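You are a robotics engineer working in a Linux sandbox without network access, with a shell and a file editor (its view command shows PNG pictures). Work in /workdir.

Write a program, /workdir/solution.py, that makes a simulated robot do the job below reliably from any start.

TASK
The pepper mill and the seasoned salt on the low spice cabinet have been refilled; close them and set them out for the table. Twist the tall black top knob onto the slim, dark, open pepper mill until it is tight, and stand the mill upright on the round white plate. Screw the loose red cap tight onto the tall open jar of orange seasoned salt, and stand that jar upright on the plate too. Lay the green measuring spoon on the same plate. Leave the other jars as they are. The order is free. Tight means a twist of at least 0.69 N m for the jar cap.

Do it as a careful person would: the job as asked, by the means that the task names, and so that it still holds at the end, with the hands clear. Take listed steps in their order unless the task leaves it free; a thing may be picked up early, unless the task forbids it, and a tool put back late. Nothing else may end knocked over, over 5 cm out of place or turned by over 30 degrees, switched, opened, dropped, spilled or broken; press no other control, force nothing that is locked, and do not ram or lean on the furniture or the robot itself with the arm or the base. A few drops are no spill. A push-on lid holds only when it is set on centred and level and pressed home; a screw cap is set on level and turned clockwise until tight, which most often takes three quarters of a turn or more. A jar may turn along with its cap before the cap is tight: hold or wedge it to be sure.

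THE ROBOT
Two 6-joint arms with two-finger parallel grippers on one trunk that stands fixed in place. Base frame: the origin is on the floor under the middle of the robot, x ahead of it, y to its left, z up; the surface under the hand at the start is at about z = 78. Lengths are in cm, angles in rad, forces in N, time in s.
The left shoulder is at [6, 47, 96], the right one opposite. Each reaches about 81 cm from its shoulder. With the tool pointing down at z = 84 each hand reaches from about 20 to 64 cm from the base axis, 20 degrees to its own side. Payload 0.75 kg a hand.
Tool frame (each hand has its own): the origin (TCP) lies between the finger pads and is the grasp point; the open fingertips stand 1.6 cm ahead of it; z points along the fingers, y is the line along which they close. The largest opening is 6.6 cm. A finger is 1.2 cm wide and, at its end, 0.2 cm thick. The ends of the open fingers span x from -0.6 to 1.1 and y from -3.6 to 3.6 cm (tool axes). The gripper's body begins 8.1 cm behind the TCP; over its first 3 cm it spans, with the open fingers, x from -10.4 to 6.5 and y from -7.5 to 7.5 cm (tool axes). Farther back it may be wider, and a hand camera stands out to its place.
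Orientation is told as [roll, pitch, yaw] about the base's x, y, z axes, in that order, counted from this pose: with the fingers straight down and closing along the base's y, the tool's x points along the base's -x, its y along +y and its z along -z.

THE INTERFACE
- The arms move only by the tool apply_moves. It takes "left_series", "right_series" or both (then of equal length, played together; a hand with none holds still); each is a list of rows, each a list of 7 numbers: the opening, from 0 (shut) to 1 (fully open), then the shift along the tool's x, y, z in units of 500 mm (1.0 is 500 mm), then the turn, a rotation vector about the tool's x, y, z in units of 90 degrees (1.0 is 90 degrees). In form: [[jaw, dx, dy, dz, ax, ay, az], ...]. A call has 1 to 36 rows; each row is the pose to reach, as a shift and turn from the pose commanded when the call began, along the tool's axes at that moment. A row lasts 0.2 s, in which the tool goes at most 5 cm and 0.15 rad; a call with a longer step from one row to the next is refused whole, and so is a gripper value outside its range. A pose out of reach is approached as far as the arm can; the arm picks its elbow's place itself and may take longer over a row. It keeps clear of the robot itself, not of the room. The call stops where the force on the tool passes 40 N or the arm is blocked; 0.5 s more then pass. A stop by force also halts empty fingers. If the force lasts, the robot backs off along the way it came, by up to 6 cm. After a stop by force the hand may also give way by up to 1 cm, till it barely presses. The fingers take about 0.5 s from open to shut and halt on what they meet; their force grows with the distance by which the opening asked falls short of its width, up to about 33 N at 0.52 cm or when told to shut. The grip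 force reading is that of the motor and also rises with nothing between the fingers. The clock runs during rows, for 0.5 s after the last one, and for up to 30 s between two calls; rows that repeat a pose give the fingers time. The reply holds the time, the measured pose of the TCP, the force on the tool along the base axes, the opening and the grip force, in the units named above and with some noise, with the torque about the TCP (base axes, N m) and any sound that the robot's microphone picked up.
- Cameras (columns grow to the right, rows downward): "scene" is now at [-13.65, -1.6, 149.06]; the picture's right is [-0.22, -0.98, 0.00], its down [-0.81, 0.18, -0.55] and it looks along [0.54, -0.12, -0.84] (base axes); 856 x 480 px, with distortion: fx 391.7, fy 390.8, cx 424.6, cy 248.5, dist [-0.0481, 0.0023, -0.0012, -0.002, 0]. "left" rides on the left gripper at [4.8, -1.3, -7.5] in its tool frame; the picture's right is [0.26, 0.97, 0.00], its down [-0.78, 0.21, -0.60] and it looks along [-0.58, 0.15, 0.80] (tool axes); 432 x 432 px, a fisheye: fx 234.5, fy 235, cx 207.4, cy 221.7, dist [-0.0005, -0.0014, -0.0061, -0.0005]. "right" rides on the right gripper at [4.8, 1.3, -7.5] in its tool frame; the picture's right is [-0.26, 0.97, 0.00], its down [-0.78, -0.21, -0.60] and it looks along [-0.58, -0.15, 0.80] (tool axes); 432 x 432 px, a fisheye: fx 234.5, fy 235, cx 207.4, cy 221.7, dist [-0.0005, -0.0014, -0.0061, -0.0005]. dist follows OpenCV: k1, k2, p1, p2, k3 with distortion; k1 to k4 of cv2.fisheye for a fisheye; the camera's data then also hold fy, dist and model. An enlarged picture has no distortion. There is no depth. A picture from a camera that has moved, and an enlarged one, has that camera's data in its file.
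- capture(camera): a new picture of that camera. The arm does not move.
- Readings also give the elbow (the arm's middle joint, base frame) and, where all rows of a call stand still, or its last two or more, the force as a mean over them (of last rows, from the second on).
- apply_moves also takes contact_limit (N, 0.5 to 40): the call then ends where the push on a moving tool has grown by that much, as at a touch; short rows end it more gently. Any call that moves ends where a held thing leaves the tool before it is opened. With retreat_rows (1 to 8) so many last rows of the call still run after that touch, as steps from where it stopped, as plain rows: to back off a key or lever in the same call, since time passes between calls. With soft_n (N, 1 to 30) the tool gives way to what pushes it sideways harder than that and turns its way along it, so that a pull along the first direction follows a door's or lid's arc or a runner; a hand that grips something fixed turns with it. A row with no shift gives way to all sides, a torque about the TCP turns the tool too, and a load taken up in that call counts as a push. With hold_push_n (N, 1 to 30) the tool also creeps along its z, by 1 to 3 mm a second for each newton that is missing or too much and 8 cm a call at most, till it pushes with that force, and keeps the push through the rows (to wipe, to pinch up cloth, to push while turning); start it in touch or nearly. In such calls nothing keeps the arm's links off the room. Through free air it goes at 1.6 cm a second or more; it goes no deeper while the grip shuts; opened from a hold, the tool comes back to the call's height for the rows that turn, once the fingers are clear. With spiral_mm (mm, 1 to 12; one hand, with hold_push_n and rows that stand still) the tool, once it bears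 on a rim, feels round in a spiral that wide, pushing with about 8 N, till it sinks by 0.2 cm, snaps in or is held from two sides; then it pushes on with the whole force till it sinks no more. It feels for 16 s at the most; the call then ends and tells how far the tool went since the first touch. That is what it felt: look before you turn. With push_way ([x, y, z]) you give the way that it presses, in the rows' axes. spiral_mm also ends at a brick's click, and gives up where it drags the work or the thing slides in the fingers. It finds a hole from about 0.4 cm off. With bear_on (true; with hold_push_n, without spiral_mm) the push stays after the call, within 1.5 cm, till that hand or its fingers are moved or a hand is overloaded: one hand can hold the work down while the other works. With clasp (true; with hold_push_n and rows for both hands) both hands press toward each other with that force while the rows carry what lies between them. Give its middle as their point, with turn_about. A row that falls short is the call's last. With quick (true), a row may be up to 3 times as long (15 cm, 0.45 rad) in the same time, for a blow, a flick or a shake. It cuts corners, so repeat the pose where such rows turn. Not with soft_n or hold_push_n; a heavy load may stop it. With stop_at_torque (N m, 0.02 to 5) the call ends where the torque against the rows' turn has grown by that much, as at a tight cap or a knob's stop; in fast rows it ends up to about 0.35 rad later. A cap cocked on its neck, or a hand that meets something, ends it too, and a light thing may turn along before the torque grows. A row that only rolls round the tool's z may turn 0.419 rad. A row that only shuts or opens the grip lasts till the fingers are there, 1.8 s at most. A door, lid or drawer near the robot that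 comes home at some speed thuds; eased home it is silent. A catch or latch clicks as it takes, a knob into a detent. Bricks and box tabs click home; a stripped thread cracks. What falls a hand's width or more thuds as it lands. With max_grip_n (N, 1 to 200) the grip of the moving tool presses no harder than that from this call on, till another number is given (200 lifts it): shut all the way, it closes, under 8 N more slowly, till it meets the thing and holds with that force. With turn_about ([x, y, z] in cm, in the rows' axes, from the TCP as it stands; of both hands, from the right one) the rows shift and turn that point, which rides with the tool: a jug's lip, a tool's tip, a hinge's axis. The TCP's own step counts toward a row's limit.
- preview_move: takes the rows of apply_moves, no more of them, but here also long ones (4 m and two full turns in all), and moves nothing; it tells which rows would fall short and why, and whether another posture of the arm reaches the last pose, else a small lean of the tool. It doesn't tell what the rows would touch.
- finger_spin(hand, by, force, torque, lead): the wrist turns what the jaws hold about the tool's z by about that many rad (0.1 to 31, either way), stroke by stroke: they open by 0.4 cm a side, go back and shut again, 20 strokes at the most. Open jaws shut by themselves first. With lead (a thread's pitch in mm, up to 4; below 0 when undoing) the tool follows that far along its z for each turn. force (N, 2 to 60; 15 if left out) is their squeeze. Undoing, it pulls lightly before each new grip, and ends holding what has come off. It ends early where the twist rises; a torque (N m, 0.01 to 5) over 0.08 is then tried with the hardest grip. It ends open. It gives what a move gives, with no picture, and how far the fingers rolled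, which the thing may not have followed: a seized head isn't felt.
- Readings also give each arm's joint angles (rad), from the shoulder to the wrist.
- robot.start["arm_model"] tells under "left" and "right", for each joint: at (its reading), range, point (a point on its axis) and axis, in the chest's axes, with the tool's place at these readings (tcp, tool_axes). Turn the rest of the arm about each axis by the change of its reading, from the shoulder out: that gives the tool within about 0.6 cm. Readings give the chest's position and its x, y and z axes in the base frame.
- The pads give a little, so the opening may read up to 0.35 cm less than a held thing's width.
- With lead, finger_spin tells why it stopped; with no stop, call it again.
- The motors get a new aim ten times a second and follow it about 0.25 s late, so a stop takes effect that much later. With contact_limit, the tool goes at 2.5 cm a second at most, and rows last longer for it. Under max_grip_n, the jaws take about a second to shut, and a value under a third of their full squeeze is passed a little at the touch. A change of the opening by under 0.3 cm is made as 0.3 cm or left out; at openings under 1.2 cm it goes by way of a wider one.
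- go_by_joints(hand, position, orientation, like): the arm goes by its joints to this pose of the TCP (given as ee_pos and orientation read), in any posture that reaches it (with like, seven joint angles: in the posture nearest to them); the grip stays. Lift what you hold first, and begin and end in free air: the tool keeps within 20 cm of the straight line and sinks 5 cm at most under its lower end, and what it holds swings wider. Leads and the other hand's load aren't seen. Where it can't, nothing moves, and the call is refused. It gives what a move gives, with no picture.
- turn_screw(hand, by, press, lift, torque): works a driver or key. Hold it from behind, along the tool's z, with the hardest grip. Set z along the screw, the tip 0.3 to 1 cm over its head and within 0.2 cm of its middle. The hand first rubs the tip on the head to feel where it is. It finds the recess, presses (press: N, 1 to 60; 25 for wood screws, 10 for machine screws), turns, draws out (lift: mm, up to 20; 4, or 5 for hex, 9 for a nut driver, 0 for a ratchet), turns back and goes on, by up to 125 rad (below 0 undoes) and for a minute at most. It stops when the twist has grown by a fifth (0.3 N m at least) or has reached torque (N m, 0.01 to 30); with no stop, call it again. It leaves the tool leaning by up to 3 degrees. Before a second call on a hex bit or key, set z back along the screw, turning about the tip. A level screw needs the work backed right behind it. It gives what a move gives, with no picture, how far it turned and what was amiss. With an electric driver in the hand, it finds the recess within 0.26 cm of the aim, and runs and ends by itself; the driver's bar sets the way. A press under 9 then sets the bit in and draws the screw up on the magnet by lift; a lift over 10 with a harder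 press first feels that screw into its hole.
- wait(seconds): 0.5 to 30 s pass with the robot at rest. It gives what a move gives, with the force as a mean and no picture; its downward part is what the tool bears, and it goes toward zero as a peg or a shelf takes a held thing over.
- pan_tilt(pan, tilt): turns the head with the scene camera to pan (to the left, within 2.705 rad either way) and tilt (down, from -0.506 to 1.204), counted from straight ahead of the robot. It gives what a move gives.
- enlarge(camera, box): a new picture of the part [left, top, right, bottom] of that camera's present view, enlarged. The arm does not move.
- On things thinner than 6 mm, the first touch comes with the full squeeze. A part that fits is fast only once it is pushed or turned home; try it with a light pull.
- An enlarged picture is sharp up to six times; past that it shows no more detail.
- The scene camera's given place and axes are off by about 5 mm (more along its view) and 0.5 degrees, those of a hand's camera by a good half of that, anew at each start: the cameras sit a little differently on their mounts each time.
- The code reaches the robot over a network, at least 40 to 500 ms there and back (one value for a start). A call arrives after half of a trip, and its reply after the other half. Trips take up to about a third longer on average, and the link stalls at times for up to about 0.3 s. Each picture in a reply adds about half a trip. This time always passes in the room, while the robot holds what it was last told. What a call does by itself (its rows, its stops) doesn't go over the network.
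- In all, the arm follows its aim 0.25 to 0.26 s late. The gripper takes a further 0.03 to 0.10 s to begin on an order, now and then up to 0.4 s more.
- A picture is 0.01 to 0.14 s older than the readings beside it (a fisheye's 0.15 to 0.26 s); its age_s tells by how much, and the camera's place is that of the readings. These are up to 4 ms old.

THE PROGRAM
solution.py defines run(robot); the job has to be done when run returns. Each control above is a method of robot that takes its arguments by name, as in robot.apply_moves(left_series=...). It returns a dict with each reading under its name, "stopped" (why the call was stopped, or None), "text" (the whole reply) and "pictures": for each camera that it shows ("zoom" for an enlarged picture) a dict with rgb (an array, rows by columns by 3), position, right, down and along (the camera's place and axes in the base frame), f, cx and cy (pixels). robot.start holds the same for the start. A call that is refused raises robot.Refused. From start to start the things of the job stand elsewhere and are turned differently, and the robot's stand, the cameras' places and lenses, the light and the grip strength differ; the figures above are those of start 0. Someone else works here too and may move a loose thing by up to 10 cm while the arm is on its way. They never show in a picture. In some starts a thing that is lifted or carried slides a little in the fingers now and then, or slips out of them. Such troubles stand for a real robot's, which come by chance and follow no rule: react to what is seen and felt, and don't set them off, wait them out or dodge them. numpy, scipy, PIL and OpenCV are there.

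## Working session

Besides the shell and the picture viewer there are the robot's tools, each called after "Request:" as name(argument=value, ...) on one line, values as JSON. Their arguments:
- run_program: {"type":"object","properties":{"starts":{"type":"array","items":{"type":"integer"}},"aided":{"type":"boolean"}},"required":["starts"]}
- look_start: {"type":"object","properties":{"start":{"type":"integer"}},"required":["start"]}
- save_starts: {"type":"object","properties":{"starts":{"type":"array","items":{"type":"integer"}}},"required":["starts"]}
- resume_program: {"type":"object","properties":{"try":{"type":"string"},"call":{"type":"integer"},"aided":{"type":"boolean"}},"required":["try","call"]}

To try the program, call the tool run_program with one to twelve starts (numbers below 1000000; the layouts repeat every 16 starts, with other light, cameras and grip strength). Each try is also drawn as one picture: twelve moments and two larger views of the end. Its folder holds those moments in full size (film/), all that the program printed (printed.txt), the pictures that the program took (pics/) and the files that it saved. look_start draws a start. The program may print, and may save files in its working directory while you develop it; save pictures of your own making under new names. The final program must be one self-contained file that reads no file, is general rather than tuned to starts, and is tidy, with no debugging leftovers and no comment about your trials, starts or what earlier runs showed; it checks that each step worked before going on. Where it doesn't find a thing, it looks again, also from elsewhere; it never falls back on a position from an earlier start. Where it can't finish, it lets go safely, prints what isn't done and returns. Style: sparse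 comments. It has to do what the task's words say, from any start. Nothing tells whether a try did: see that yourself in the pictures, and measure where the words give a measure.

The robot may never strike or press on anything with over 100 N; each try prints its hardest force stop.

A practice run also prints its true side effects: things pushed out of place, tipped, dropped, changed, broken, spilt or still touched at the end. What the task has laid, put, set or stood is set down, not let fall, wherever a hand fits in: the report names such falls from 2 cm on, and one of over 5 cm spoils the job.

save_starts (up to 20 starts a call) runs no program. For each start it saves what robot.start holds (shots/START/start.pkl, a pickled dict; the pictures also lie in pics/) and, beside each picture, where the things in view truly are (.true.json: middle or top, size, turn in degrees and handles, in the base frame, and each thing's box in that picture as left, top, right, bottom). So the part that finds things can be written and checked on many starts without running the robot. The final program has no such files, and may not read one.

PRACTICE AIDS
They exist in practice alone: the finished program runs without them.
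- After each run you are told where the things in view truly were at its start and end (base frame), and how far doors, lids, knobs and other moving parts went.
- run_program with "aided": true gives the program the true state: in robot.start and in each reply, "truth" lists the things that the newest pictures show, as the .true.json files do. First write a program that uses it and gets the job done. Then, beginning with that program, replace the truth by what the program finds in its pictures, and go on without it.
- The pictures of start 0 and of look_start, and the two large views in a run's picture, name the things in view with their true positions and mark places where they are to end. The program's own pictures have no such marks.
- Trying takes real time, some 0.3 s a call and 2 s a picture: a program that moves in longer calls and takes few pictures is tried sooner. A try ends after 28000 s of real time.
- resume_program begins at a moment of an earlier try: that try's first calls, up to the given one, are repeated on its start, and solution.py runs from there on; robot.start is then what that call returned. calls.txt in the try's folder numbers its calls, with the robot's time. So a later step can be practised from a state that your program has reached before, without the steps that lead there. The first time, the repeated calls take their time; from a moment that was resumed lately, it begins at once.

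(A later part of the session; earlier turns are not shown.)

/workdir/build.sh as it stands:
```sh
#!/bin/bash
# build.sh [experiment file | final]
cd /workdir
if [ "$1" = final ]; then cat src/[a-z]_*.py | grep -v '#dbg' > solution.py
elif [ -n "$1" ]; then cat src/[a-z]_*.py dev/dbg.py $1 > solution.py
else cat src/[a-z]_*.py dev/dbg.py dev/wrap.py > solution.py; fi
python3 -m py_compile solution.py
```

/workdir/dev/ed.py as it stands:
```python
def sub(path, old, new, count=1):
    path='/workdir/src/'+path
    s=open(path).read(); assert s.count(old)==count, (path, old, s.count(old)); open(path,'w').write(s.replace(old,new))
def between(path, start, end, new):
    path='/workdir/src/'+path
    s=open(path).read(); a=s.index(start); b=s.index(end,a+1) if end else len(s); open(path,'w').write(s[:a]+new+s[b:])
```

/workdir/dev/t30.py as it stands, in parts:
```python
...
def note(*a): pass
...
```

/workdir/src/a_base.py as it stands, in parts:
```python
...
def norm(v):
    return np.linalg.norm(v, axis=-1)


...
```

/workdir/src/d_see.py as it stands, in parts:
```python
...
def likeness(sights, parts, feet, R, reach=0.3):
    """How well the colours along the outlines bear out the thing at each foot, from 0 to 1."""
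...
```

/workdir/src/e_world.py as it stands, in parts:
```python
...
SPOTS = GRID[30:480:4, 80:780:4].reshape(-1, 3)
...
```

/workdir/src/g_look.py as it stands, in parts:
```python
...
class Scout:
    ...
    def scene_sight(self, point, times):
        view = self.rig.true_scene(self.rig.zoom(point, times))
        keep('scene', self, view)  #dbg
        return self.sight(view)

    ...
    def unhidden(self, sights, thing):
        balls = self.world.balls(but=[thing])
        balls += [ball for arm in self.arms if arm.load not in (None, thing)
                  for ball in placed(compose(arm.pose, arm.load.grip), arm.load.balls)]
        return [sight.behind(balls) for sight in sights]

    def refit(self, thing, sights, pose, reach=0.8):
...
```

```bash
cd /workdir && cat src/f_plan.py src/g_look.py src/h_hands.py
```

```text
# ----------------------------------------------------------------- planning

PAD = np.array([0.15, 0.0, 0.7])
YAWS = np.arange(0, 360, 15) * DEG
AWAY = 7.0
BASES = np.array([[6.0, 47.0, 88.0, 10.0], [6.0, -47.0, 88.0, 10.0]])


def parked(side):
    return np.array([20.0, -34.0 * SIDE[side], 113.0]), tool_axes(0.0)


def pinch(point, yaw, pitch):
    """The tool's pose with the middle of its pads at a point."""
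    R = tool_axes(yaw, pitch)
    return point - R @ PAD, R


def gap_between(balls, others):
    return (norm(balls[..., None, :3] - others[:, :3]) - others[:, 3]).min(-1) - balls[..., 3]


def cheapest(options):
    return min(options, key=lambda option: option[0], default=(np.inf, None))


class Planner:
    """Rates poses and finds ways for one arm, with a given opening and load, while the other stands still."""

    def __init__(self, world, arm, opening, load=None, grip=None, other=None):
        self.world, self.arm, self.load, self.grip = world, arm, load, grip
        self.hand = hand_balls(arm.side, opening)
        self.bare = len(self.hand)
        if load:
            self.hand = np.vstack([self.hand, placed(grip, load.balls)])
        self.other = arm.partner.balls if other is None else other

    def slack(self, path, touching=None):
        """The least room at each of these joint readings; the fingers and the load may touch one thing."""
        balls = np.array([arm_balls(self.arm, q, self.hand) for q in path])
        floor, rest = self.world.room(balls, [self.load, touching])
        # A load may slide down in the fingers, so it keeps farther off the ground.
        floor[:, self.bare:len(self.hand)] = 3 * (floor[:, self.bare:len(self.hand)] - 0.9)
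        if touching:
            floor[:, :N_FINGER_BALLS] += np.where(floor[:, :N_FINGER_BALLS] > -0.8, 3, 0)
            floor[:, self.bare:len(self.hand)] = 9
            if touching in self.world.standing([self.load]):
                palm = balls[:, N_FINGER_BALLS:self.bare]
                rest[:, 0] = np.minimum(rest[:, 0], (touching.distance(palm[..., :3]) - palm[..., 3]).min(1) - 0.3)
        robot = np.minimum(gap_between(balls, self.other).min(1) - 1.0, gap_between(balls[:, :-8], BASES).min(1))
        return np.minimum(np.minimum(floor, rest).min(1), robot)

    def rate(self, poses, touching):
        """The cost of working at these poses: it grows in tight room and in awkward postures."""
        path = [self.arm.joints(pose) for pose in poses]
        if any(q is None for q in path):
            return np.inf
        path = np.array(path)
        if np.abs(path - path[0]).max() > 1.3 or (path[:, 4] * np.sign(path[0, 4])).min() < STRAIGHT_WRIST + 0.06:
            return np.inf
        slack = self.slack(path, touching).min()
        if slack < 0:
            return np.inf
        mishaps = sum(norm(p - poses[0][0]) + 8 * norm(rotvec(R.T @ poses[0][1])) < 3 for p, R in self.world.mishaps)
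        return (2 * mishaps + max(2 - slack, 0) ** 2 + 8 * max(1.1 - path[:, 2].min(), 0) + 0.7 * np.abs(path[:, 3]).max() ** 2
                + 0.1 * np.abs(path[:, 5]).max() + 6 * max(0.4 - np.abs(path[:, 4]).min(), 0))

    def route(self, goal):
        """Joint readings from where the arm is to a pose, by way of random poses if need be."""
        arm, start = self.arm, self.arm.pose
        nodes = [arm.q, arm.joints(goal)]
        if nodes[1] is None:
            return None
        end_slack, rng, legs = self.slack(nodes), np.random.default_rng(0), {}
        lean = max(self.lean(q) for q in nodes) + 10 * DEG

        def clear(path, want):
            if np.abs(np.diff(path, axis=0)).max() > 0.5 or max(self.lean(q) for q in path) > lean:
                return False
            places = np.array([forward(arm.side, q)[0] for q in path])
            ends = np.stack([norm(places - forward(arm.side, q)[0]) + 8 * np.abs(path - q).max(1) for q in nodes[:2]], 1)
            return (self.slack(path) >= np.minimum(want, (end_slack - 0.2 + 0.25 * want * np.maximum(ends - 2, 0)).min(1))).all()

        def leg(a, b, want):
            if clear(np.array([a] + arm.between(a, b, 2.0)), want):
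                return [b]
            straight = self.load and arm.line(arm.pose_at(a), arm.pose_at(b))
            return straight if straight and clear(np.array([a] + straight + [b]), want) else None

        for count, want, rise in ((0, 1.5, 0), (14, 1.5, 2), (40, 1.0, 8), (60, 0.3, 14), (120, 0.0, 24)):
            for _ in range(6 * count):
                p, R = blend(start, goal, np.clip(rng.uniform(-0.3, 1.3), 0, 1))
                p = p + rng.normal(size=3) * [1, 1, 0] * rng.uniform(0, 10) + rng.uniform(0, rise if self.load else 24) * UP
                R = rz(rng.normal() * 0.4) @ R if self.load else R @ rot(rng.normal(size=3) * rng.uniform(0, 0.4))
                q = arm.joints((p, R))
                if len(nodes) < count and q is not None and abs(q[4]) > 2 * STRAIGHT_WRIST and self.slack([q])[0] > want:
                    nodes.append(q)
            places = np.array([np.r_[forward(arm.side, q)[0], 8 * q] for q in nodes])
            lengths = norm(places[:, None] - places) + 4
            for _ in range(4 * count + 1):
                before = dijkstra(lengths, indices=0, return_predecessors=True)[1]
                if before[1] < 0:
                    break
                chain = [1]
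                while chain[0]:
                    chain.insert(0, before[chain[0]])
                for i, j in zip(chain, chain[1:]):
                    if (i, j, want) not in legs:
                        legs[i, j, want] = leg(nodes[i], nodes[j], want)
                    if not legs[i, j, want]:
                        lengths[i, j] = 0
                        break
                else:
                    return [q for i, j in zip(chain, chain[1:]) for q in legs[i, j, want] + [nodes[j]]]
        return None

    def lean(self, q):
        return angle_between(self.arm.pose_at(q)[1] @ self.grip[1][:, 2], UP) if self.load else 0.0


# ---------------------------------------------------- moving about and looking

SURVEY_POSES = [((28, 12, 105), 0, 90, 0), ((28, 10, 105), 0, 90, -80), ((32, 4, 106), -58, 65, 40),
                ((42, -8, 109), -57, 25, 160), ((32, 10, 110), -55, 5, 160), ((33, 14, 106), -50, 80, 110),
                ((45, 20, 106), 10, 80, 0)]
MIDDLE = np.array([40.0, -6.0, TABLE + 3])
STANDING = np.array([1, 1, 1e-3, 1e-4, 1e-4, 1e-4])
RESTING = np.array([1, 1, 0.3, 0.03, 0.03, 0.2])
SEATED = np.array([0.5, 0.5, 0.15, 1e-4, 1e-4, 1e-4])
SLID = np.array([0.6, 0.2, 0.6, 1e-4, 1e-4, 1e-4])
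PIVOTED = np.array([0.6, 0.2, 0.6, 1e-4, 0.3, 1e-4])


class Scout:
    """Moves the arms about safely and keeps the world up to date."""

    def __init__(self, robot):
        self.rig, self.world = Rig(robot), World()
        self.arms = list(self.rig.arms.values())

    def planner(self, arm):
        load = arm.load
        return Planner(self.world, arm, arm.reading("opening"), load, load and load.grip)

    def travel(self, arm, pose):
        route = self.planner(arm).route(pose)
        if route is None:
            raise Trouble(f"no free way for the {arm.side} hand")
        stopped = arm.follow(route, 2.2 if arm.load else 3.0)
        self.check_load(arm, stopped)
        if stopped:
            raise Trouble(f"the {arm.side} arm was stopped: {stopped}")

    def check_load(self, arm, stopped=None):
        """The spoon can turn on edge between the pads, so shut fingers don't prove that it is gone."""
        thing = arm.load
        shut = thing is not self.world.spoon and arm.reading("opening") < 2.0
        if thing and (shut or "left the tool" in (stopped or "")):
            arm.load = thing.hand = thing.pose = None
            raise Trouble(f"the {thing.name} slipped out of the {arm.side} hand")

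    def park(self, arm):
        if arm.miss(parked(arm.side)) > 3:
            self.travel(arm, parked(arm.side))

    def sight(self, view):
        return Sight(view, np.vstack([arm.balls for arm in self.arms]))

    def scene_sight(self, point, times):
        view = self.rig.true_scene(self.rig.zoom(point, times))
        keep('scene', self, view)  #dbg
        return self.sight(view)

    def hand_sight(self, arm):
        view, q = self.rig.hand_picture(arm)
        view = view.posed(*true_camera(arm.side, q, view, arm.errors))
        keep(arm.side, self, view)  #dbg
        return self.sight(view)

    def survey_poses(self, arm):
        s = -SIDE[arm.side]
        return [(np.array([x, s * y, z], float), tool_axes(s * yaw * DEG, pitch * DEG, s * roll * DEG))
                for (x, y, z), yaw, pitch, roll in SURVEY_POSES]

    def calibrate(self):
        rig = self.rig
        for arm in self.arms:
            self.park(arm)
        rig.aim_head(0.0, 0.95)
        rig.make_chart([rig.zoom([40, -5, TABLE], 2.2), rig.zoom([33, 10, TABLE], 3.8), rig.zoom([33, -16, TABLE], 3.8)])
        for arm in self.arms:
            for pose in self.survey_poses(arm):
                self.travel(arm, pose)
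                rig.sight(arm, *rig.hand_picture(arm))
            self.park(arm)
        rig.calibrate()

    def unhidden(self, sights, thing):
        balls = self.world.balls(but=[thing])
        balls += [ball for arm in self.arms if arm.load not in (None, thing)
                  for ball in placed(compose(arm.pose, arm.load.grip), arm.load.balls)]
        return [sight.behind(balls) for sight in sights]

    def refit(self, thing, sights, pose, reach=0.8):
        world = self.world
        standing = (thing is world.plate or world.ground(pose[0], thing.radius) == TABLE) and pose[1][2, 2] > 0.999
        loose = (STANDING if standing else RESTING).copy()
        if thing is world.spoon:
            loose[5] = 0.2
        if thing in world.vessels and sights[-1].view.model == "fisheye":
            loose[2] = 0.5  # a hand that looks from the side is less sure of its own height
        (p, R), share, sought = fit(sights, thing.parts, pose, loose, reach=reach, about=thing.height / 2)
        return (at_height(p, pose[0][2]) if standing else p, R), share, sought

    def find(self, thing, sights, toppled=False):
        """Look for a thing where it was, then anywhere. True if seen, None if its place is hidden."""
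        world, sights = self.world, self.unhidden(sights, thing)
        hidden = False
        if thing.pose is not None:
            pose, share, sought = self.refit(thing, sights, thing.pose)
            if share < 0.5 or norm(pose[0] - thing.pose[0]) > 0.25: note('  refit', thing.name, pose[0], 'moved', pose[0] - thing.pose[0], f'{share:.2f}', sought)  #dbg
            if sought > 15 and (share > 0.4 or share > 0.25 and likeness(sights, thing.parts, pose[0][None], pose[1])[0] > 0.28):
                thing.pose = pose
                return True
            hidden = sought <= 15
        spots = SPOTS[::7] if thing is world.plate else np.c_[SPOTS[:, :2], world.ground(SPOTS)]
        if world.edge.any():
            spots = spots[(world.lookup(world.edge, spots)[0] > 0)]
        if thing is world.spoon:
            stances = [[(rz(a), 0) for a in np.arange(0, 360, 6) * DEG]]
        else:
            lying = [(rz(a) @ ry(np.pi / 2), thing.radius * UP - thing.height / 2 * heading(a)) for a in np.arange(0, 360, 10) * DEG]
            stances = [[(np.eye(3), 0)]] + [lying] * (toppled and thing is not world.plate)
        for turns in stances:
            for score, pose in search(sights, thing.parts, spots, turns)[:2]:
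                pose, share, sought = self.refit(thing, sights, pose, 1.0)
                score = likeness(sights, thing.parts, pose[0][None], pose[1])[0]
                note('  search', thing.name, pose[0], pose[1][:, 2], f'{score:.2f} {share:.2f}', sought)  #dbg
                if score > 0.28 and share > 0.3 and score + share > 0.68 and sought > 15:
                    thing.pose = pose
                    return True
        return None if hidden else False

    def survey(self):
        """With the hands parked, find every loose thing; where one isn't seen, look with the hands too."""
        world = self.world
        free = [arm for arm in self.arms if not arm.load]
        for arm in free:
            self.park(arm)
        scene = self.scene_sight(MIDDLE, 1.8)
        missing = [thing for thing in world.loose if self.find(thing, [scene]) is False]
        sights = [scene]
        for arm, pose in [(arm, self.survey_poses(arm)[i]) for i in (0, 6, 2, 5) for arm in free]:
            if not missing:
                break
            self.travel(arm, pose)
            sights.append(self.hand_sight(arm))
            self.park(arm)
            missing = [thing for thing in missing if not self.find(thing, sights, toppled=True)]
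        for thing in missing:
            thing.pose = None
        if len(free) == 2:
            world.map_clutter(scene.view)

    def confirm(self, thing, sight):
        """A close look at a thing that a hand is about to work on; gives the motion from where it was thought to be."""
        before = thing.pose
        if not (self.find(thing, [sight]) or self.find(thing, [sight, self.scene_sight(before[0], 3)])):
            raise Trouble(f"the {thing.name} isn't where it was")
        if norm(thing.pose[0] - before[0]) > 1.5 or angle_between(thing.pose[1][:, 2], before[1][:, 2]) > 0.2:
            raise Trouble(f"the {thing.name} has moved")
        return compose(thing.pose, invert(before))

    def check_others(self, sights, near):
        """Make sure that what is in sight near a point still stands where it did."""
        for thing in self.world.loose:
            if thing.pose is not None and thing.distance(near) < 20:
                before = thing.pose
                if self.find(thing, sights) is False or norm(thing.pose[0] - before[0]) > 1.2:
                    raise Trouble(f"the {thing.name} has moved")

    def measure_grip(self, arm, sights):
        """See how the held thing lies in the fingers now."""
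        thing, tool = arm.load, arm.pose
        sights = self.unhidden(sights, thing)
        about = (-thing.grip[0] + PAD) @ thing.grip[1][:, 2]
        fits = []
        for loose, doubt in ((SLID, 0), (PIVOTED, 0.03 if thing in self.world.vessels else 0.15)):
            pose = compose(tool, thing.grip)
            for reach in (1.2, 0.5):
                pose, share, sought = fit(sights, thing.parts, pose, loose, tool[1], reach, about)
            fits.append((doubt - share, (pose, share)))
        pose, share = cheapest(fits)[1]
        grip = compose(invert(tool), pose)
        note('  grip', thing.name, grip[0], 'change', grip[0] - thing.grip[0], 'turn', rotvec(grip[1] @ thing.grip[1].T) / DEG, f'{share:.2f}', sought)  #dbg
        if share > 0.3:
            thing.grip = grip


# ------------------------------------------------------- picking and placing

LIFT = 4.8
SKEWS = np.array([0, -20, 20, -40, 40]) * DEG


def opening_for(thing):
    return np.clip(2 * thing.radius + 2.0, 3.6, FULL_OPENING)


def approach(pose):
    return [pose, backed(pose, AWAY / 2), backed(pose, AWAY)]


def lifted(pose):
    return shifted(pose, LIFT * UP)


def swung(pose, tool):
    """The pose of the spoon once the fingers have turned it square to the line along which they close."""
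    skew = wrap(2 * (bearing(tool[1][:, 1]) + np.pi / 2 - bearing(pose[1][:, 0]))) / 2
    return turned(pose, rz(skew), tool[0] + tool[1] @ PAD)


def inward(arm, pose):
    """The cost of a hand that points back toward its shoulder: it has far to turn."""
    return 2 * (1 - unit((pose[0] - shoulder(arm.side))[:2]) @ unit((pose[1][:, 2] - pose[1][:, 0])[:2]))


def outward(arm, point, within):
    """The headings that lead about away from an arm's shoulder at a point."""
    return YAWS[np.abs(wrap(YAWS - bearing(point - shoulder(arm.side)))) < within]


class Mover(Scout):

    def best_pinch(self, arm, thing, poses):
        planner = Planner(self.world, arm, opening_for(thing))
        return cheapest((planner.rate(approach(pose), thing), pose) for pose in poses)

    def picks(self, thing):
        """For each hand and each slant of it to the thing, the cheapest way to take it: (cost, arm, pose, grip)."""
        found = []
        for arm in self.arms:
            planner = Planner(self.world, arm, opening_for(thing))
            for pitch in np.array(thing.pitches) * DEG:
                if thing is self.world.spoon:
                    # Taken askew from straight above, the spoon swings into line; from a slant it would roll.
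                    skews = SKEWS if pitch > 85 * DEG else [0.0]
                    point = np.array([0.8, 0, 0.3 + 0.9 * np.sin(pitch) + 0.8 * np.cos(pitch)])
                    groups = [[(4 * abs(skew), pinch(point, yaw + skew, pitch), pinch(point, yaw, pitch)) for skew in skews]
                              for yaw in (0, np.pi)]
                else:
                    groups = [[(0, pose, pose) for pose in (pinch(thing.carry * UP, yaw, pitch) for yaw in YAWS)]]
                for group in groups:
                    options = [(cost, compose(thing.pose, pose), invert(held)) for cost, pose, held in group]
                    cost, best = cheapest((cost + inward(arm, pose) + planner.rate(approach(pose) + [lifted(pose)], thing), (arm, pose, grip))
                                          for cost, pose, grip in options if abs(pose[1][2, 1]) < 0.15)
                    if cost < np.inf:
                        found.append((cost, *best))
        return found

    def best_place(self, arm, thing, grip, places, below=np.inf):
        """The cheapest of the places (cost, pose) for a thing held so; a round thing may be turned any way."""
        world, options = self.world, []
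        empty = Planner(world, arm, opening_for(thing))
        loaded = Planner(world, arm, 2 * thing.radius, thing, grip)
        for cost, place in sorted(places, key=lambda one: one[0]):
            if cost >= min(cheapest(options)[0], below):
                break
            tool = compose(place, invert(grip))
            turns = [0.0]
            if thing is not world.spoon:
                turns = outward(arm, place[0], np.pi if tool[1][2, 2] < -0.9 else 1.1) - bearing(tool[1][:, 2] - tool[1][:, 0])
            for turn in turns:
                pose = turned(tool, rz(turn), place[0])
                extra = empty.rate(approach(pose), thing)
                if extra < np.inf:
                    options.append((cost + extra + loaded.rate([lifted(pose)], thing), compose(pose, grip)))
        return cheapest(options)

    def plan_move(self, thing, places, picks=None):
        options = []
        for cost, arm, pick, grip in sorted(self.picks(thing) if picks is None else picks, key=lambda one: one[0]):
            extra, place = self.best_place(arm, thing, grip, places, cheapest(options)[0] - cost)
            options.append((cost + extra, (arm, pick, place)))
        return cheapest(options)

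    def grasp(self, arm, thing, pose):
        self.world.mishaps.append(pose)
        arm.jaws(opening_for(thing))
        self.travel(arm, backed(pose, AWAY))
        pose = compose(self.confirm(thing, self.hand_sight(arm)), pose)
        arm.reach(backed(pose, 3.5), 1.5, 0.2)
        arm.reach(pose, 1.0)
        width = arm.jaws(0)
        note('grasp', thing.name, arm.side, 'pitch', round(np.arcsin(-pose[1][2, 2]) / DEG), 'miss', arm.pose[0] - pose[0], 'width', width, truth_of(self, thing))  #dbg
        if not -0.55 < width - 2 * thing.radius < 0.3:
            raise Trouble(f"the {thing.name} wasn't caught")
        self.world.mishaps.pop()
        spoon = thing is self.world.spoon
        p, R = compose(invert(arm.pose), swung(thing.pose, arm.pose) if spoon else thing.pose)
        middle = p + R[:, 2] * ((PAD - p) @ R[:, 2]) * (not spoon)
        arm.load, thing.hand, thing.grip = thing, arm, (p - [0, middle[1], 0], R)

    def lift(self, arm):
        thing, start = arm.load, arm.pose
        self.check_load(arm, arm.go(lifted(start), 1.0, touching=True))
        if arm.reading("opening") < thing.radius:
            arm.go(shifted(start, 0.6 * UP), 1.0, touching=True)
            self.release(arm, thing.pose)
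            raise Trouble(f"the {thing.name} turned in the fingers")

    def release(self, arm, pose):
        """Let go of the load, which rests at this pose, and back away."""
        thing = arm.load
        arm.load, thing.hand, thing.pose = None, None, pose
        arm.jaws(opening_for(thing))
        arm.go(backed(arm.pose, AWAY), 1.0, touching=True)

    def put_down(self, arm, place):
        thing = arm.load
        tool = compose(place, invert(thing.grip))
        self.world.mishaps.append(tool)
        self.travel(arm, lifted(tool))
        sights = [self.hand_sight(arm), self.scene_sight(place[0] + 4 * UP, 2.5)]
        self.measure_grip(arm, sights)
        self.check_others(sights, place[0])
        tool = compose(place, invert(thing.grip))
        arm.reach(shifted(tool, 1.6 * UP), 0.8, 0.2)
        for depth in (0.4, 0.8, 1.2):
            self.check_load(arm, arm.go(shifted(tool, -depth * UP), 0.3, touching=True))
            if arm.pose[0][2] > tool[0][2] - depth + 0.25:
                break
        note('put', thing.name, place[0], 'miss', arm.pose[0] - tool[0], truth_of(self, thing))  #dbg
        self.world.mishaps.pop()
        self.release(arm, place)
        note('  ->', truth_of(self, thing))  #dbg

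    def move(self, thing, arm, pick, place):
        self.grasp(arm, thing, pick)
        self.lift(arm)
        self.put_down(arm, place)
```

```bash
cd /workdir && cat src/i_screw.py src/z_job.py dev/dbg.py dev/wrap.py dev/sum.sh
```

```text
# ---------------------------------------------------- closing the two vessels

DIP = 0.55
HOOKING = ((1, 0.6, 0.1), (1, -0.2, -0.15), (0.55, -0.2, -0.35), (0.25, -0.1, -0.55), (0, 0.05, -0.9))
STRAIN = 0.24


def over_top(point, yaw):
    """The tool pointing down, with its axis and its pads at a point."""
    return point + PAD[2] * UP, tool_axes(yaw)


def slanted(level, rim, top, way, slant, out, up):
    """The pose level with the top's rim dipped toward a way, then shifted along that way and up."""
    dip = rot(np.cross(UP, way) * slant * np.arcsin(DIP / (top.radius - 0.1)))
    return shifted(turned(level, dip, rim), out * way + up * UP)


def at_stop(vessel, twists):
    """The twist is as aimed at, or the top has been under strain for so many steps that something slips."""
    return twists[-1] >= vessel.twists[1] or sum(twist > STRAIN for twist in twists) >= 10


class Screwer(Mover):

    def plan_capping(self, vessel):
        top, foot, options = vessel.top, vessel.pose[0], []
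        for arm in self.arms:
            pick_cost, pick = self.best_pinch(arm, top, [compose(top.pose, over_top(top.waist * UP, yaw)) for yaw in YAWS])
            if pick_cost == np.inf:
                continue
            empty = Planner(self.world, arm, opening_for(top))
            loaded = Planner(self.world, arm, 2 * top.radius, top, compose(invert(pick), top.pose))
            way = unit((shoulder(arm.side) - foot) * [1, 1, 0])
            for yaw in YAWS:
                on, level = (over_top(foot + (height + top.waist) * UP, yaw) for height in (vessel.seat, vessel.height))
                cost = empty.rate([on, level, backed(on, AWAY)], vessel)
                if cost < np.inf:
                    hook = slanted(level, foot + vessel.height * UP, top, way, *HOOKING[0])
                    aside = shifted(level, 3 * UP - on[1] @ (hand_balls(arm.side, 0)[-1, :3] * [0.9, 1, 0]))
                    options.append((pick_cost + cost + loaded.rate([hook, aside], vessel), (arm, pick, aside, way)))
        return cheapest(options)

    def find_mouth(self, arm, vessel):
        """With the hand's camera right above a vessel: where its rim is, and how the top lies in the fingers."""
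        sight = self.hand_sight(arm)
        self.measure_grip(arm, [sight])
        self.check_load(arm)
        height, radii, clear = vessel.mouth
        centre, contrast = centre_of_rings(sight.view, vessel.pose[0] + height * UP, radii)
        note('  rings', centre - vessel.pose[0], f'{contrast:.2f}')  #dbg
        if contrast > clear:
            vessel.pose = centre - height * UP, vessel.pose[1]
        else:
            self.confirm(vessel, self.scene_sight(vessel.pose[0] + 6 * UP, 4))
        return vessel.pose[0] + vessel.height * UP

    def ease_on(self, arm, vessel, rim, level, way):
        """Hook the top's rim over the neck at a slant, which centres the neck in it; then level and lower it."""
        top, depth = vessel.top, vessel.height - vessel.top_height
        for up in (1.5, 0.8):
            arm.reach(slanted(level, rim, top, way, 1, 0.6, up), 0.7, 0.15)
        for slant, out, up in HOOKING + ((0, 0.05, -1.5), (0, 0.05, -depth - 0.2)):
            aim = slanted(level, rim, top, way, slant, out, up)
            self.check_load(arm, arm.go(aim, 0.25, touching=True))
            note('   ', up, arm.pose[0] - aim[0], truth_of(self, top, vessel) if up < -1.4 else '')  #dbg
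            if arm.pose[0][2] > aim[0][2] + 0.45:
                break
        return level[0][2] - arm.pose[0][2] > 1.0

    def put_on(self, vessel, arm, pick, aside, way):
        top = vessel.top
        self.grasp(arm, top, pick)
        self.lift(arm)
        self.travel(arm, aside)
        for lower in (0, 0.2, 0, 0.4, -0.2):
            rim = self.find_mouth(arm, vessel) - lower * UP
            R = aside[1] @ top.grip[1]
            level = compose((rim, turn_onto(R[:, 2], UP) @ R), invert(top.grip))
            if self.ease_on(arm, vessel, rim, level, way):
                vessel.closed = True
                self.release(arm, None)
                self.find_top(arm, vessel)
                return
            arm.go((at_height(arm.pose[0], level[0][2] + 2), arm.pose[1]), 0.5, touching=True)
            arm.reach(aside, 1.5, 0.3)
        raise Trouble(f"the {top.name} wouldn't go onto the {vessel.name}")

    def plan_tightening(self, vessel):
        top, foot, options = vessel.top, vessel.pose[0], []
        point = foot + (vessel.seat + top.waist) * UP
        for twister, pitch in [(arm, pitch * DEG) for arm in self.arms for pitch in (10, 20)]:
            holder = twister.partner
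            yaws = bearing(foot - shoulder(twister.side)) + np.arange(150, -151, -15) * DEG
            if twister.joints(backed(over_top(point, yaws[10]), AWAY)) is None:
                continue
            holds = [pinch(foot + vessel.waist * UP, yaw, pitch) for yaw in outward(holder, foot, 1.1)]
            cost, hold = self.best_pinch(holder, vessel, holds)
            if cost == np.inf:
                continue
            other = arm_balls(holder, holder.joints(hold), hand_balls(holder.side, 2 * vessel.radius))
            twisting = Planner(self.world, twister, opening_for(top), other=other)
            costs = np.array([twisting.rate(approach(over_top(point, yaw)), vessel) for yaw in yaws])
            runs, count = ndimage.label(costs < costs.min() + 3)
            for run in (np.flatnonzero(runs == k + 1) for k in range(count)):
                if len(run) > 4:
                    first, last = yaws[run[[0, -1]]]
                    options.append((cost + costs[run].mean() / 2 + 8 / len(run), (twister, hold, first, first - last)))
        return cheapest(options)

    def find_top(self, arm, vessel):
        """With a hand above it, see that the top sits on the vessel; gives the point on its axis where the pads belong."""
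        top = vessel.top
        seated = compose(vessel.pose, (vessel.top_height * UP, np.eye(3)))
        pose, share, sought = fit([self.hand_sight(arm)], top.parts, seated, SEATED, reach=0.9)
        note('  top', pose[0] - seated[0], f'{share:.2f}', sought)  #dbg
        if share < 0.3 and sought > 10:
            vessel.closed = False
            raise Trouble(f"the {top.name} isn't on the {vessel.name}")
        return pose[0] + (top.waist - 0.2) * UP

    def stroke(self, twister, vessel, sweep, idle, twists):
        """Grip the top and turn it step by step, noting the twists felt; then let go. Gives the angle turned."""
        width = twister.jaws(0)
        note('stroke', width, twister.reading('grasp_force'), f'idle {idle:.2f}', truth_of(self, vessel.top, vessel))  #dbg
        if not -0.4 < width - 2 * vessel.top.radius < 0.3:
            raise Trouble(f"the {vessel.top.name} wasn't caught")
        twister.bear(0.4)
        places, turn = [arm.pose[0] for arm in self.arms], 0.0
        while turn < sweep - 9 * DEG and not at_stop(vessel, twists):
            step = (10 if max(twists[-3:]) < STRAIN / 2 else 3) * DEG
            stopped = twister.roll(step, 0.09)
            turn += step
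            twists.append(twister.reading("ft_torque")[2] - idle)
            drift = max(norm((arm.pose[0] - p)[:2]) for arm, p in zip(self.arms, places))
            if stopped or drift > 0.6:
                break
        twister.bear(0)
        twister.jaws(opening_for(vessel.top))
        return turn

    def tighten(self, vessel, twister, hold, first, sweep):
        top, holder = vessel.top, twister.partner
        self.grasp(holder, vessel, hold)
        holder.bear(0.8)
        twister.jaws(opening_for(top))
        self.travel(twister, backed(over_top(vessel.pose[0] + (vessel.seat + top.waist) * UP, first), AWAY))
        start = over_top(self.find_top(twister, vessel), first)
        idle = twister.roll_friction()
        twister.reach(backed(start, 3), 1.5, 0.15)
        twists, total = [0.0], 0.0
        for _ in range(12):
            twister.reach(start, 0.8)
            turn = self.stroke(twister, vessel, sweep, idle, twists)
            total += turn
            if at_stop(vessel, twists) or total > 4 * np.pi:
                break
            twister.roll(-turn)
        vessel.tight = at_stop(vessel, twists) and max(twists) >= vessel.twists[0]
        twister.go(backed(twister.pose, AWAY), 1.2, touching=True)
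        self.park(twister)
        self.release(holder, vessel.pose)
        note('  ->', vessel.tight, round(total / DEG), np.array(twists[-12:]), truth_of(self, top, vessel))  #dbg
        if not vessel.tight:
            raise Trouble(f"the {top.name} didn't come tight")


# ------------------------------------------------------------------ the job

EASY = 8.0
BLOCKED = 14.0
WORDS = {"lay": "lay the {} on the plate", "close": "put the top on the {}", "tighten": "tighten the top of the {}",
         "stand": "stand the {} on the plate"}


class Job(Screwer):

    def undone(self):
        """What is left to do, as (step, thing), in the order preferred."""
        world = self.world
        steps = [("lay", world.spoon)] * (not world.on_plate(world.spoon))
        steps += [("close", vessel) for vessel in world.vessels if not vessel.closed]
        for vessel in world.vessels[::-1]:
            steps += [("tighten", vessel)] * (not vessel.tight) + [("stand", vessel)] * (not (vessel.tight and world.on_plate(vessel)))
        return steps

    def plan(self, step, thing):
        """The cost of a step as things stand, and how to do it."""
        world = self.world
        if thing.pose is not None:
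            if step == "close" and thing.upright and thing.top.pose is not None and thing.top.upright:
                return self.plan_capping(thing)
            if step == "tighten" and thing.upright and thing.closed:
                return self.plan_tightening(thing)
            if (step == "lay" or step == "stand" and thing.tight) and world.plate.pose is not None:
                return self.plan_move(thing, world.places(thing, on_plate=True))
        return np.inf, None

    def next_step(self, steps, below):
        """The first of the steps that costs less than that; the spoon goes onto the plate before the vessels."""
        for step, thing in steps:
            if step != "stand" or steps[0][0] != "lay" or below == np.inf:
                cost, how = self.plan(step, thing)
                if cost < below:
                    return cost, (step, thing, how)
        return np.inf, None

    def outlook(self, without=None):
        """The cost of all that is left, played through in thought without making way again."""
        real, self.world = self.world, copy.deepcopy(self.world)
        steps, total = self.undone(), 0.0
        if without:
            gone = self.world.things[real.things.index(without)]
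            gone.pose = None
            steps = [(step, thing) for step, thing in steps if thing is not gone]
            for vessel in self.world.vessels:
                vessel.closed |= gone in (vessel, vessel.top)
            steps = [(step, thing) for step, thing in steps if step != "close" or not thing.closed]
        while (found := self.next_step(steps, EASY))[1]:
            cost, (step, thing, how) = found
            total += cost
            steps.remove((step, thing))
            if step == "close":
                thing.closed = True
            elif step == "tighten":
                thing.tight = True
            else:
                thing.pose = how[2]
        self.world = real
        return total + BLOCKED * len(steps)

    def plan_making_way(self):
        """The move of one thing to another place on the cabinet that helps most."""
        world, options = self.world, []
        left = [thing for _, thing in self.undone()]
        movable = [(self.outlook(thing), thing) for thing in world.standing() if thing in left or not world.on_plate(thing)]
        for least, thing in sorted(movable, key=lambda one: one[0]):
            home, picks, tried = thing.pose, self.picks(thing), 0
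            for place in sorted(world.places(thing, on_plate=False), key=lambda one: one[0]) if picks else ():
                if cheapest(options)[0] < least + 14 or tried == 25:
                    break
                cost, how = self.plan_move(thing, [place], picks)
                if cost < EASY + 4:
                    thing.pose, tried = how[2], tried + 1
                    options.append((0.5 * cost + self.outlook() - 20 * (home[1][2, 2] < 0.9), ("move", thing, how)))
                    thing.pose = home
        return cheapest(options)

    def choose(self):
        easy = self.next_step(self.undone(), EASY)[1]
        if easy:
            return easy
        hard = self.next_step(self.undone(), np.inf)[1]
        cost, move = self.plan_making_way()
        note('make way', move and (move[1].name, move[2][0].side, move[2][2][0]), f'{cost:.1f} from {self.outlook():.1f}')  #dbg
        if move and (not hard or cost < self.outlook() - 2):
            return move
        if not hard:
            raise Stuck("no way to go on")
        return hard

    def do(self, step, thing, how):
        note('STEP', self.rig.readings['t'], step, thing.name)  #dbg
        {"close": self.put_on, "tighten": self.tighten}.get(step, self.move)(thing, *how)

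    def empty_hands(self):
        """After a mishap: let go of what stands, set down what hangs, and back away."""
        world = self.world
        for arm in sorted(self.arms, key=lambda arm: -arm.pose[0][2]):
            thing = arm.load
            if thing is None:
                if self.planner(arm).slack([arm.q])[0] < 0:
                    arm.jaws(arm.reading("opening") + 2.0 * (arm.opening == 0))
                    arm.go(backed(arm.pose, AWAY), 1.0, touching=True)
                continue
            pose = compose(arm.pose, thing.grip)
            if pose[0][2] - world.ground(pose[0]) < 0.7:
                self.release(arm, pose)
                continue
            self.survey()
            ready = (thing in world.vessels and thing.tight or thing is world.spoon) and world.plate.pose is not None
            places = world.places(thing, True) * ready + [(cost + EASY, pose) for cost, pose in world.places(thing, False)]
            cost, place = self.best_place(arm, thing, thing.grip, places)
            if cost == np.inf:
                raise Stuck(f"no place for the {thing.name}")
            self.put_down(arm, place)

    def give_up(self):
        """Lower whatever is still held to the surface under it, let go, and say what is left."""
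        for arm in self.arms:
            with contextlib.suppress(Trouble):
                if arm.load:
                    foot = compose(arm.pose, arm.load.grip)[0]
                    arm.go(shifted(arm.pose, (self.world.ground(foot) - foot[2]) * UP), 0.6, touching=True)
                    self.release(arm, None)
                self.park(arm)
        for step, thing in self.undone():
            print("not done:", WORDS[step].format(thing.name))

    def work(self):
        patience = 50
        while patience > 0:
            try:
                if not self.rig.calibrated:
                    self.calibrate()
                self.empty_hands()
                self.survey()
                if not self.undone():
                    return
                self.do(*self.choose())
                patience -= 1
            except Trouble as trouble:
                print(trouble)
                note('TROUBLE', self.rig.readings['t'], trouble)  #dbg
                patience -= 14 if isinstance(trouble, Stuck) else 3
        self.give_up()


def run(robot):
    Job(robot).work()


import pickle, time
np.set_printoptions(precision=2, suppress=True, linewidth=220)
LOG = []
AIDED = []
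NOTES = open('notes.txt', 'w')
def note(*a): print(*a, file=NOTES, flush=True)
def keep(tag, job, view):
    r = job.rig.readings
    LOG.append(dict(tag=tag, view=dict(view.__dict__), t=r['t'], balls=np.vstack([a.balls for a in job.arms]), tools={a.side: a.pose for a in job.arms},
                    poses={t.name: compose(t.hand.pose, t.grip) if t.hand else t.pose for t in job.world.things}, truth=r.get('truth')))
def dump(): pickle.dump(LOG, open('log.pkl', 'wb'))
NAMES = {'peppercorns jar': 'pepper mill', 'seasoned salt jar': 'salt jar', 'dinner plate': 'plate', 'teaspoon measure': 'spoon'}
def truths(job):
    if 'truth' not in job.rig.robot.start: return {}
    out = {}
    for t in job.rig.call('capture', camera='scene').get('truth', []):
        n = t['name']
        if n == 'jar cap' and t['centre'][1] > -30 + 0 * t['centre'][0]: n = {(51, 23): 'red cap', (50, 23): 'red cap', (33, 36): 'knob'}.get((int(round(10 * t['size'][0])), int(round(10 * t['size'][2]))), 'other')
        out[NAMES.get(n, n)] = t
    return out
def truth_of(job, *things):
    T = truths(job)
    return ' | '.join(f"{t.name} {T[t.name]['centre']} yaw {T[t.name]['yaw']:.0f} tilt {T[t.name]['tilt']}" for t in things if t.name in T)
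def state(arm):
    p, R = arm.pose
    return f"{arm.side} p {p} yaw {bearing(-R[:,0] + R[:,2])/DEG:.0f} F {arm.reading('force')} Tz {arm.reading('ft_torque')[2]} o {arm.reading('opening')}"
TRACE = []
def trace(rig, name, arguments, reply):
    if 'left_ee_pos' in reply:
        TRACE.append(dict(name=name, t=reply['t'], q={s: reply[f'{s}_joint angles'] for s in SIDE}, text=reply['text'][-330:], cmd={s: getattr(a, 'commanded', None) for s, a in getattr(rig, 'arms', {}).items()}))
        for line in reply['text'].split('\n'):
            if 'out of reach' in line or 'sound' in line or 'heard' in line or 'stopped' in line or 'slip' in line: note('  !!', reply['t'], name, line[:170])
def dump(): pickle.dump(LOG, open('log.pkl', 'wb')); pickle.dump(TRACE, open('trace.pkl', 'wb'))
def brief(job, top, vessel):
    T = truths(job); a, b = T.get(top.name, {}), T.get(vessel.name, {})
    return f"top {a.get('yaw')} z {a.get('centre', [0,0,0])[2]} ves {b.get('yaw')} tilt {b.get('tilt')}"
plain_run = run
def run(robot):
    try: plain_run(robot)
    finally: dump()
#!/bin/bash
# one compact digest per run
for r in runs/$1_*; do echo "== $r: $(grep STEP $r/notes.txt | awk '{printf "%s-%s ", $3, $NF}')"; grep -h 'TROUBLE\|!!' $r/notes.txt | cut -c1-150 | head -${2:-8}; grep -h 'not done\|Error' $r/printed.txt; done
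```

```bash
cd /workdir && cat dev/ed.py && python3 - <<'EOF'
exec(open('dev/ed.py').read())
between('g_look.py', '    def find(self, thing, sights, toppled=False):', '        spots = SPOTS[::7]', '''    def track(self, thing, sights):
        """Look for a thing where it was. True if seen, None if its place is hidden."""
        sights = self.unhidden(sights, thing)
        pose, share, sought = self.refit(thing, sights, thing.pose)
        if share < 0.5 or norm(pose[0] - thing.pose[0]) > 0.25: note('  refit', thing.name, pose[0], 'moved', pose[0] - thing.pose[0], f'{share:.2f}', sought)  #dbg
        if sought <= 15:
            return None
        if share > 0.4 or share > 0.25 and likeness(sights, thing.parts, pose[0][None], pose[1])[0] > 0.28:
            thing.pose = pose
            return True
        return False

    def find(self, thing, sights, toppled=False):
        """Like track, but where the thing isn't seen, look for it anywhere."""
        seen = thing.pose is not None and self.track(thing, sights)
        if seen:
            return True
        world, sights = self.world, self.unhidden(sights, thing)
''')
EOF
sed -n '/def track/,/def survey(/p' src/g_look.py
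```

```text
def sub(path, old, new, count=1):
    path='/workdir/src/'+path
    s=open(path).read(); assert s.count(old)==count, (path, old, s.count(old)); open(path,'w').write(s.replace(old,new))
def between(path, start, end, new):
    path='/workdir/src/'+path
    s=open(path).read(); a=s.index(start); b=s.index(end,a+1) if end else len(s); open(path,'w').write(s[:a]+new+s[b:])
    def track(self, thing, sights):
        """Look for a thing where it was. True if seen, None if its place is hidden."""
        sights = self.unhidden(sights, thing)
        pose, share, sought = self.refit(thing, sights, thing.pose)
        if share < 0.5 or norm(pose[0] - thing.pose[0]) > 0.25: note('  refit', thing.name, pose[0], 'moved', pose[0] - thing.pose[0], f'{share:.2f}', sought)  #dbg
        if sought <= 15:
            return None
        if share > 0.4 or share > 0.25 and likeness(sights, thing.parts, pose[0][None], pose[1])[0] > 0.28:
            thing.pose = pose
            return True
        return False

    def find(self, thing, sights, toppled=False):
        """Like track, but where the thing isn't seen, look for it anywhere."""
        seen = thing.pose is not None and self.track(thing, sights)
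        if seen:
            return True
        world, sights = self.world, self.unhidden(sights, thing)
        spots = SPOTS[::7] if thing is world.plate else np.c_[SPOTS[:, :2], world.ground(SPOTS)]
        if world.edge.any():
            spots = spots[(world.lookup(world.edge, spots)[0] > 0)]
        if thing is world.spoon:
            stances = [[(rz(a), 0) for a in np.arange(0, 360, 6) * DEG]]
        else:
            lying = [(rz(a) @ ry(np.pi / 2), thing.radius * UP - thing.height / 2 * heading(a)) for a in np.arange(0, 360, 10) * DEG]
            stances = [[(np.eye(3), 0)]] + [lying] * (toppled and thing is not world.plate)
        for turns in stances:
            for score, pose in search(sights, thing.parts, spots, turns)[:2]:
                pose, share, sought = self.refit(thing, sights, pose, 1.0)
                score = likeness(sights, thing.parts, pose[0][None], pose[1])[0]
                note('  search', thing.name, pose[0], pose[1][:, 2], f'{score:.2f} {share:.2f}', sought)  #dbg
                if score > 0.28 and share > 0.3 and score + share > 0.68 and sought > 15:
                    thing.pose = pose
                    return True
        return None if hidden else False

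    def survey(self):
```

```bash
cd /workdir && python3 - <<'EOF'
exec(open('dev/ed.py').read())
sub('g_look.py', "        return None if hidden else False\n", "        return seen\n")
sub('g_look.py', "if not (self.find(thing, [sight]) or self.find(thing, [sight, self.scene_sight(before[0], 3)])):", "if not (self.track(thing, [sight]) or self.find(thing, [sight, self.scene_sight(before[0], 3)])):")
EOF
./build.sh && grep -n "person\|moved\|disturb" runs/020_start*/printed.txt | head -20; ls runs/020_start8; cat runs/020_start8/printed.txt | head -30
```

```text
runs/020_start1/printed.txt:1:the salt jar has moved
calls.txt
film
film.png
log.pkl
notes.txt
pics
printed.txt
solution.py
trace.pkl
the spoon slipped out of the right hand
```

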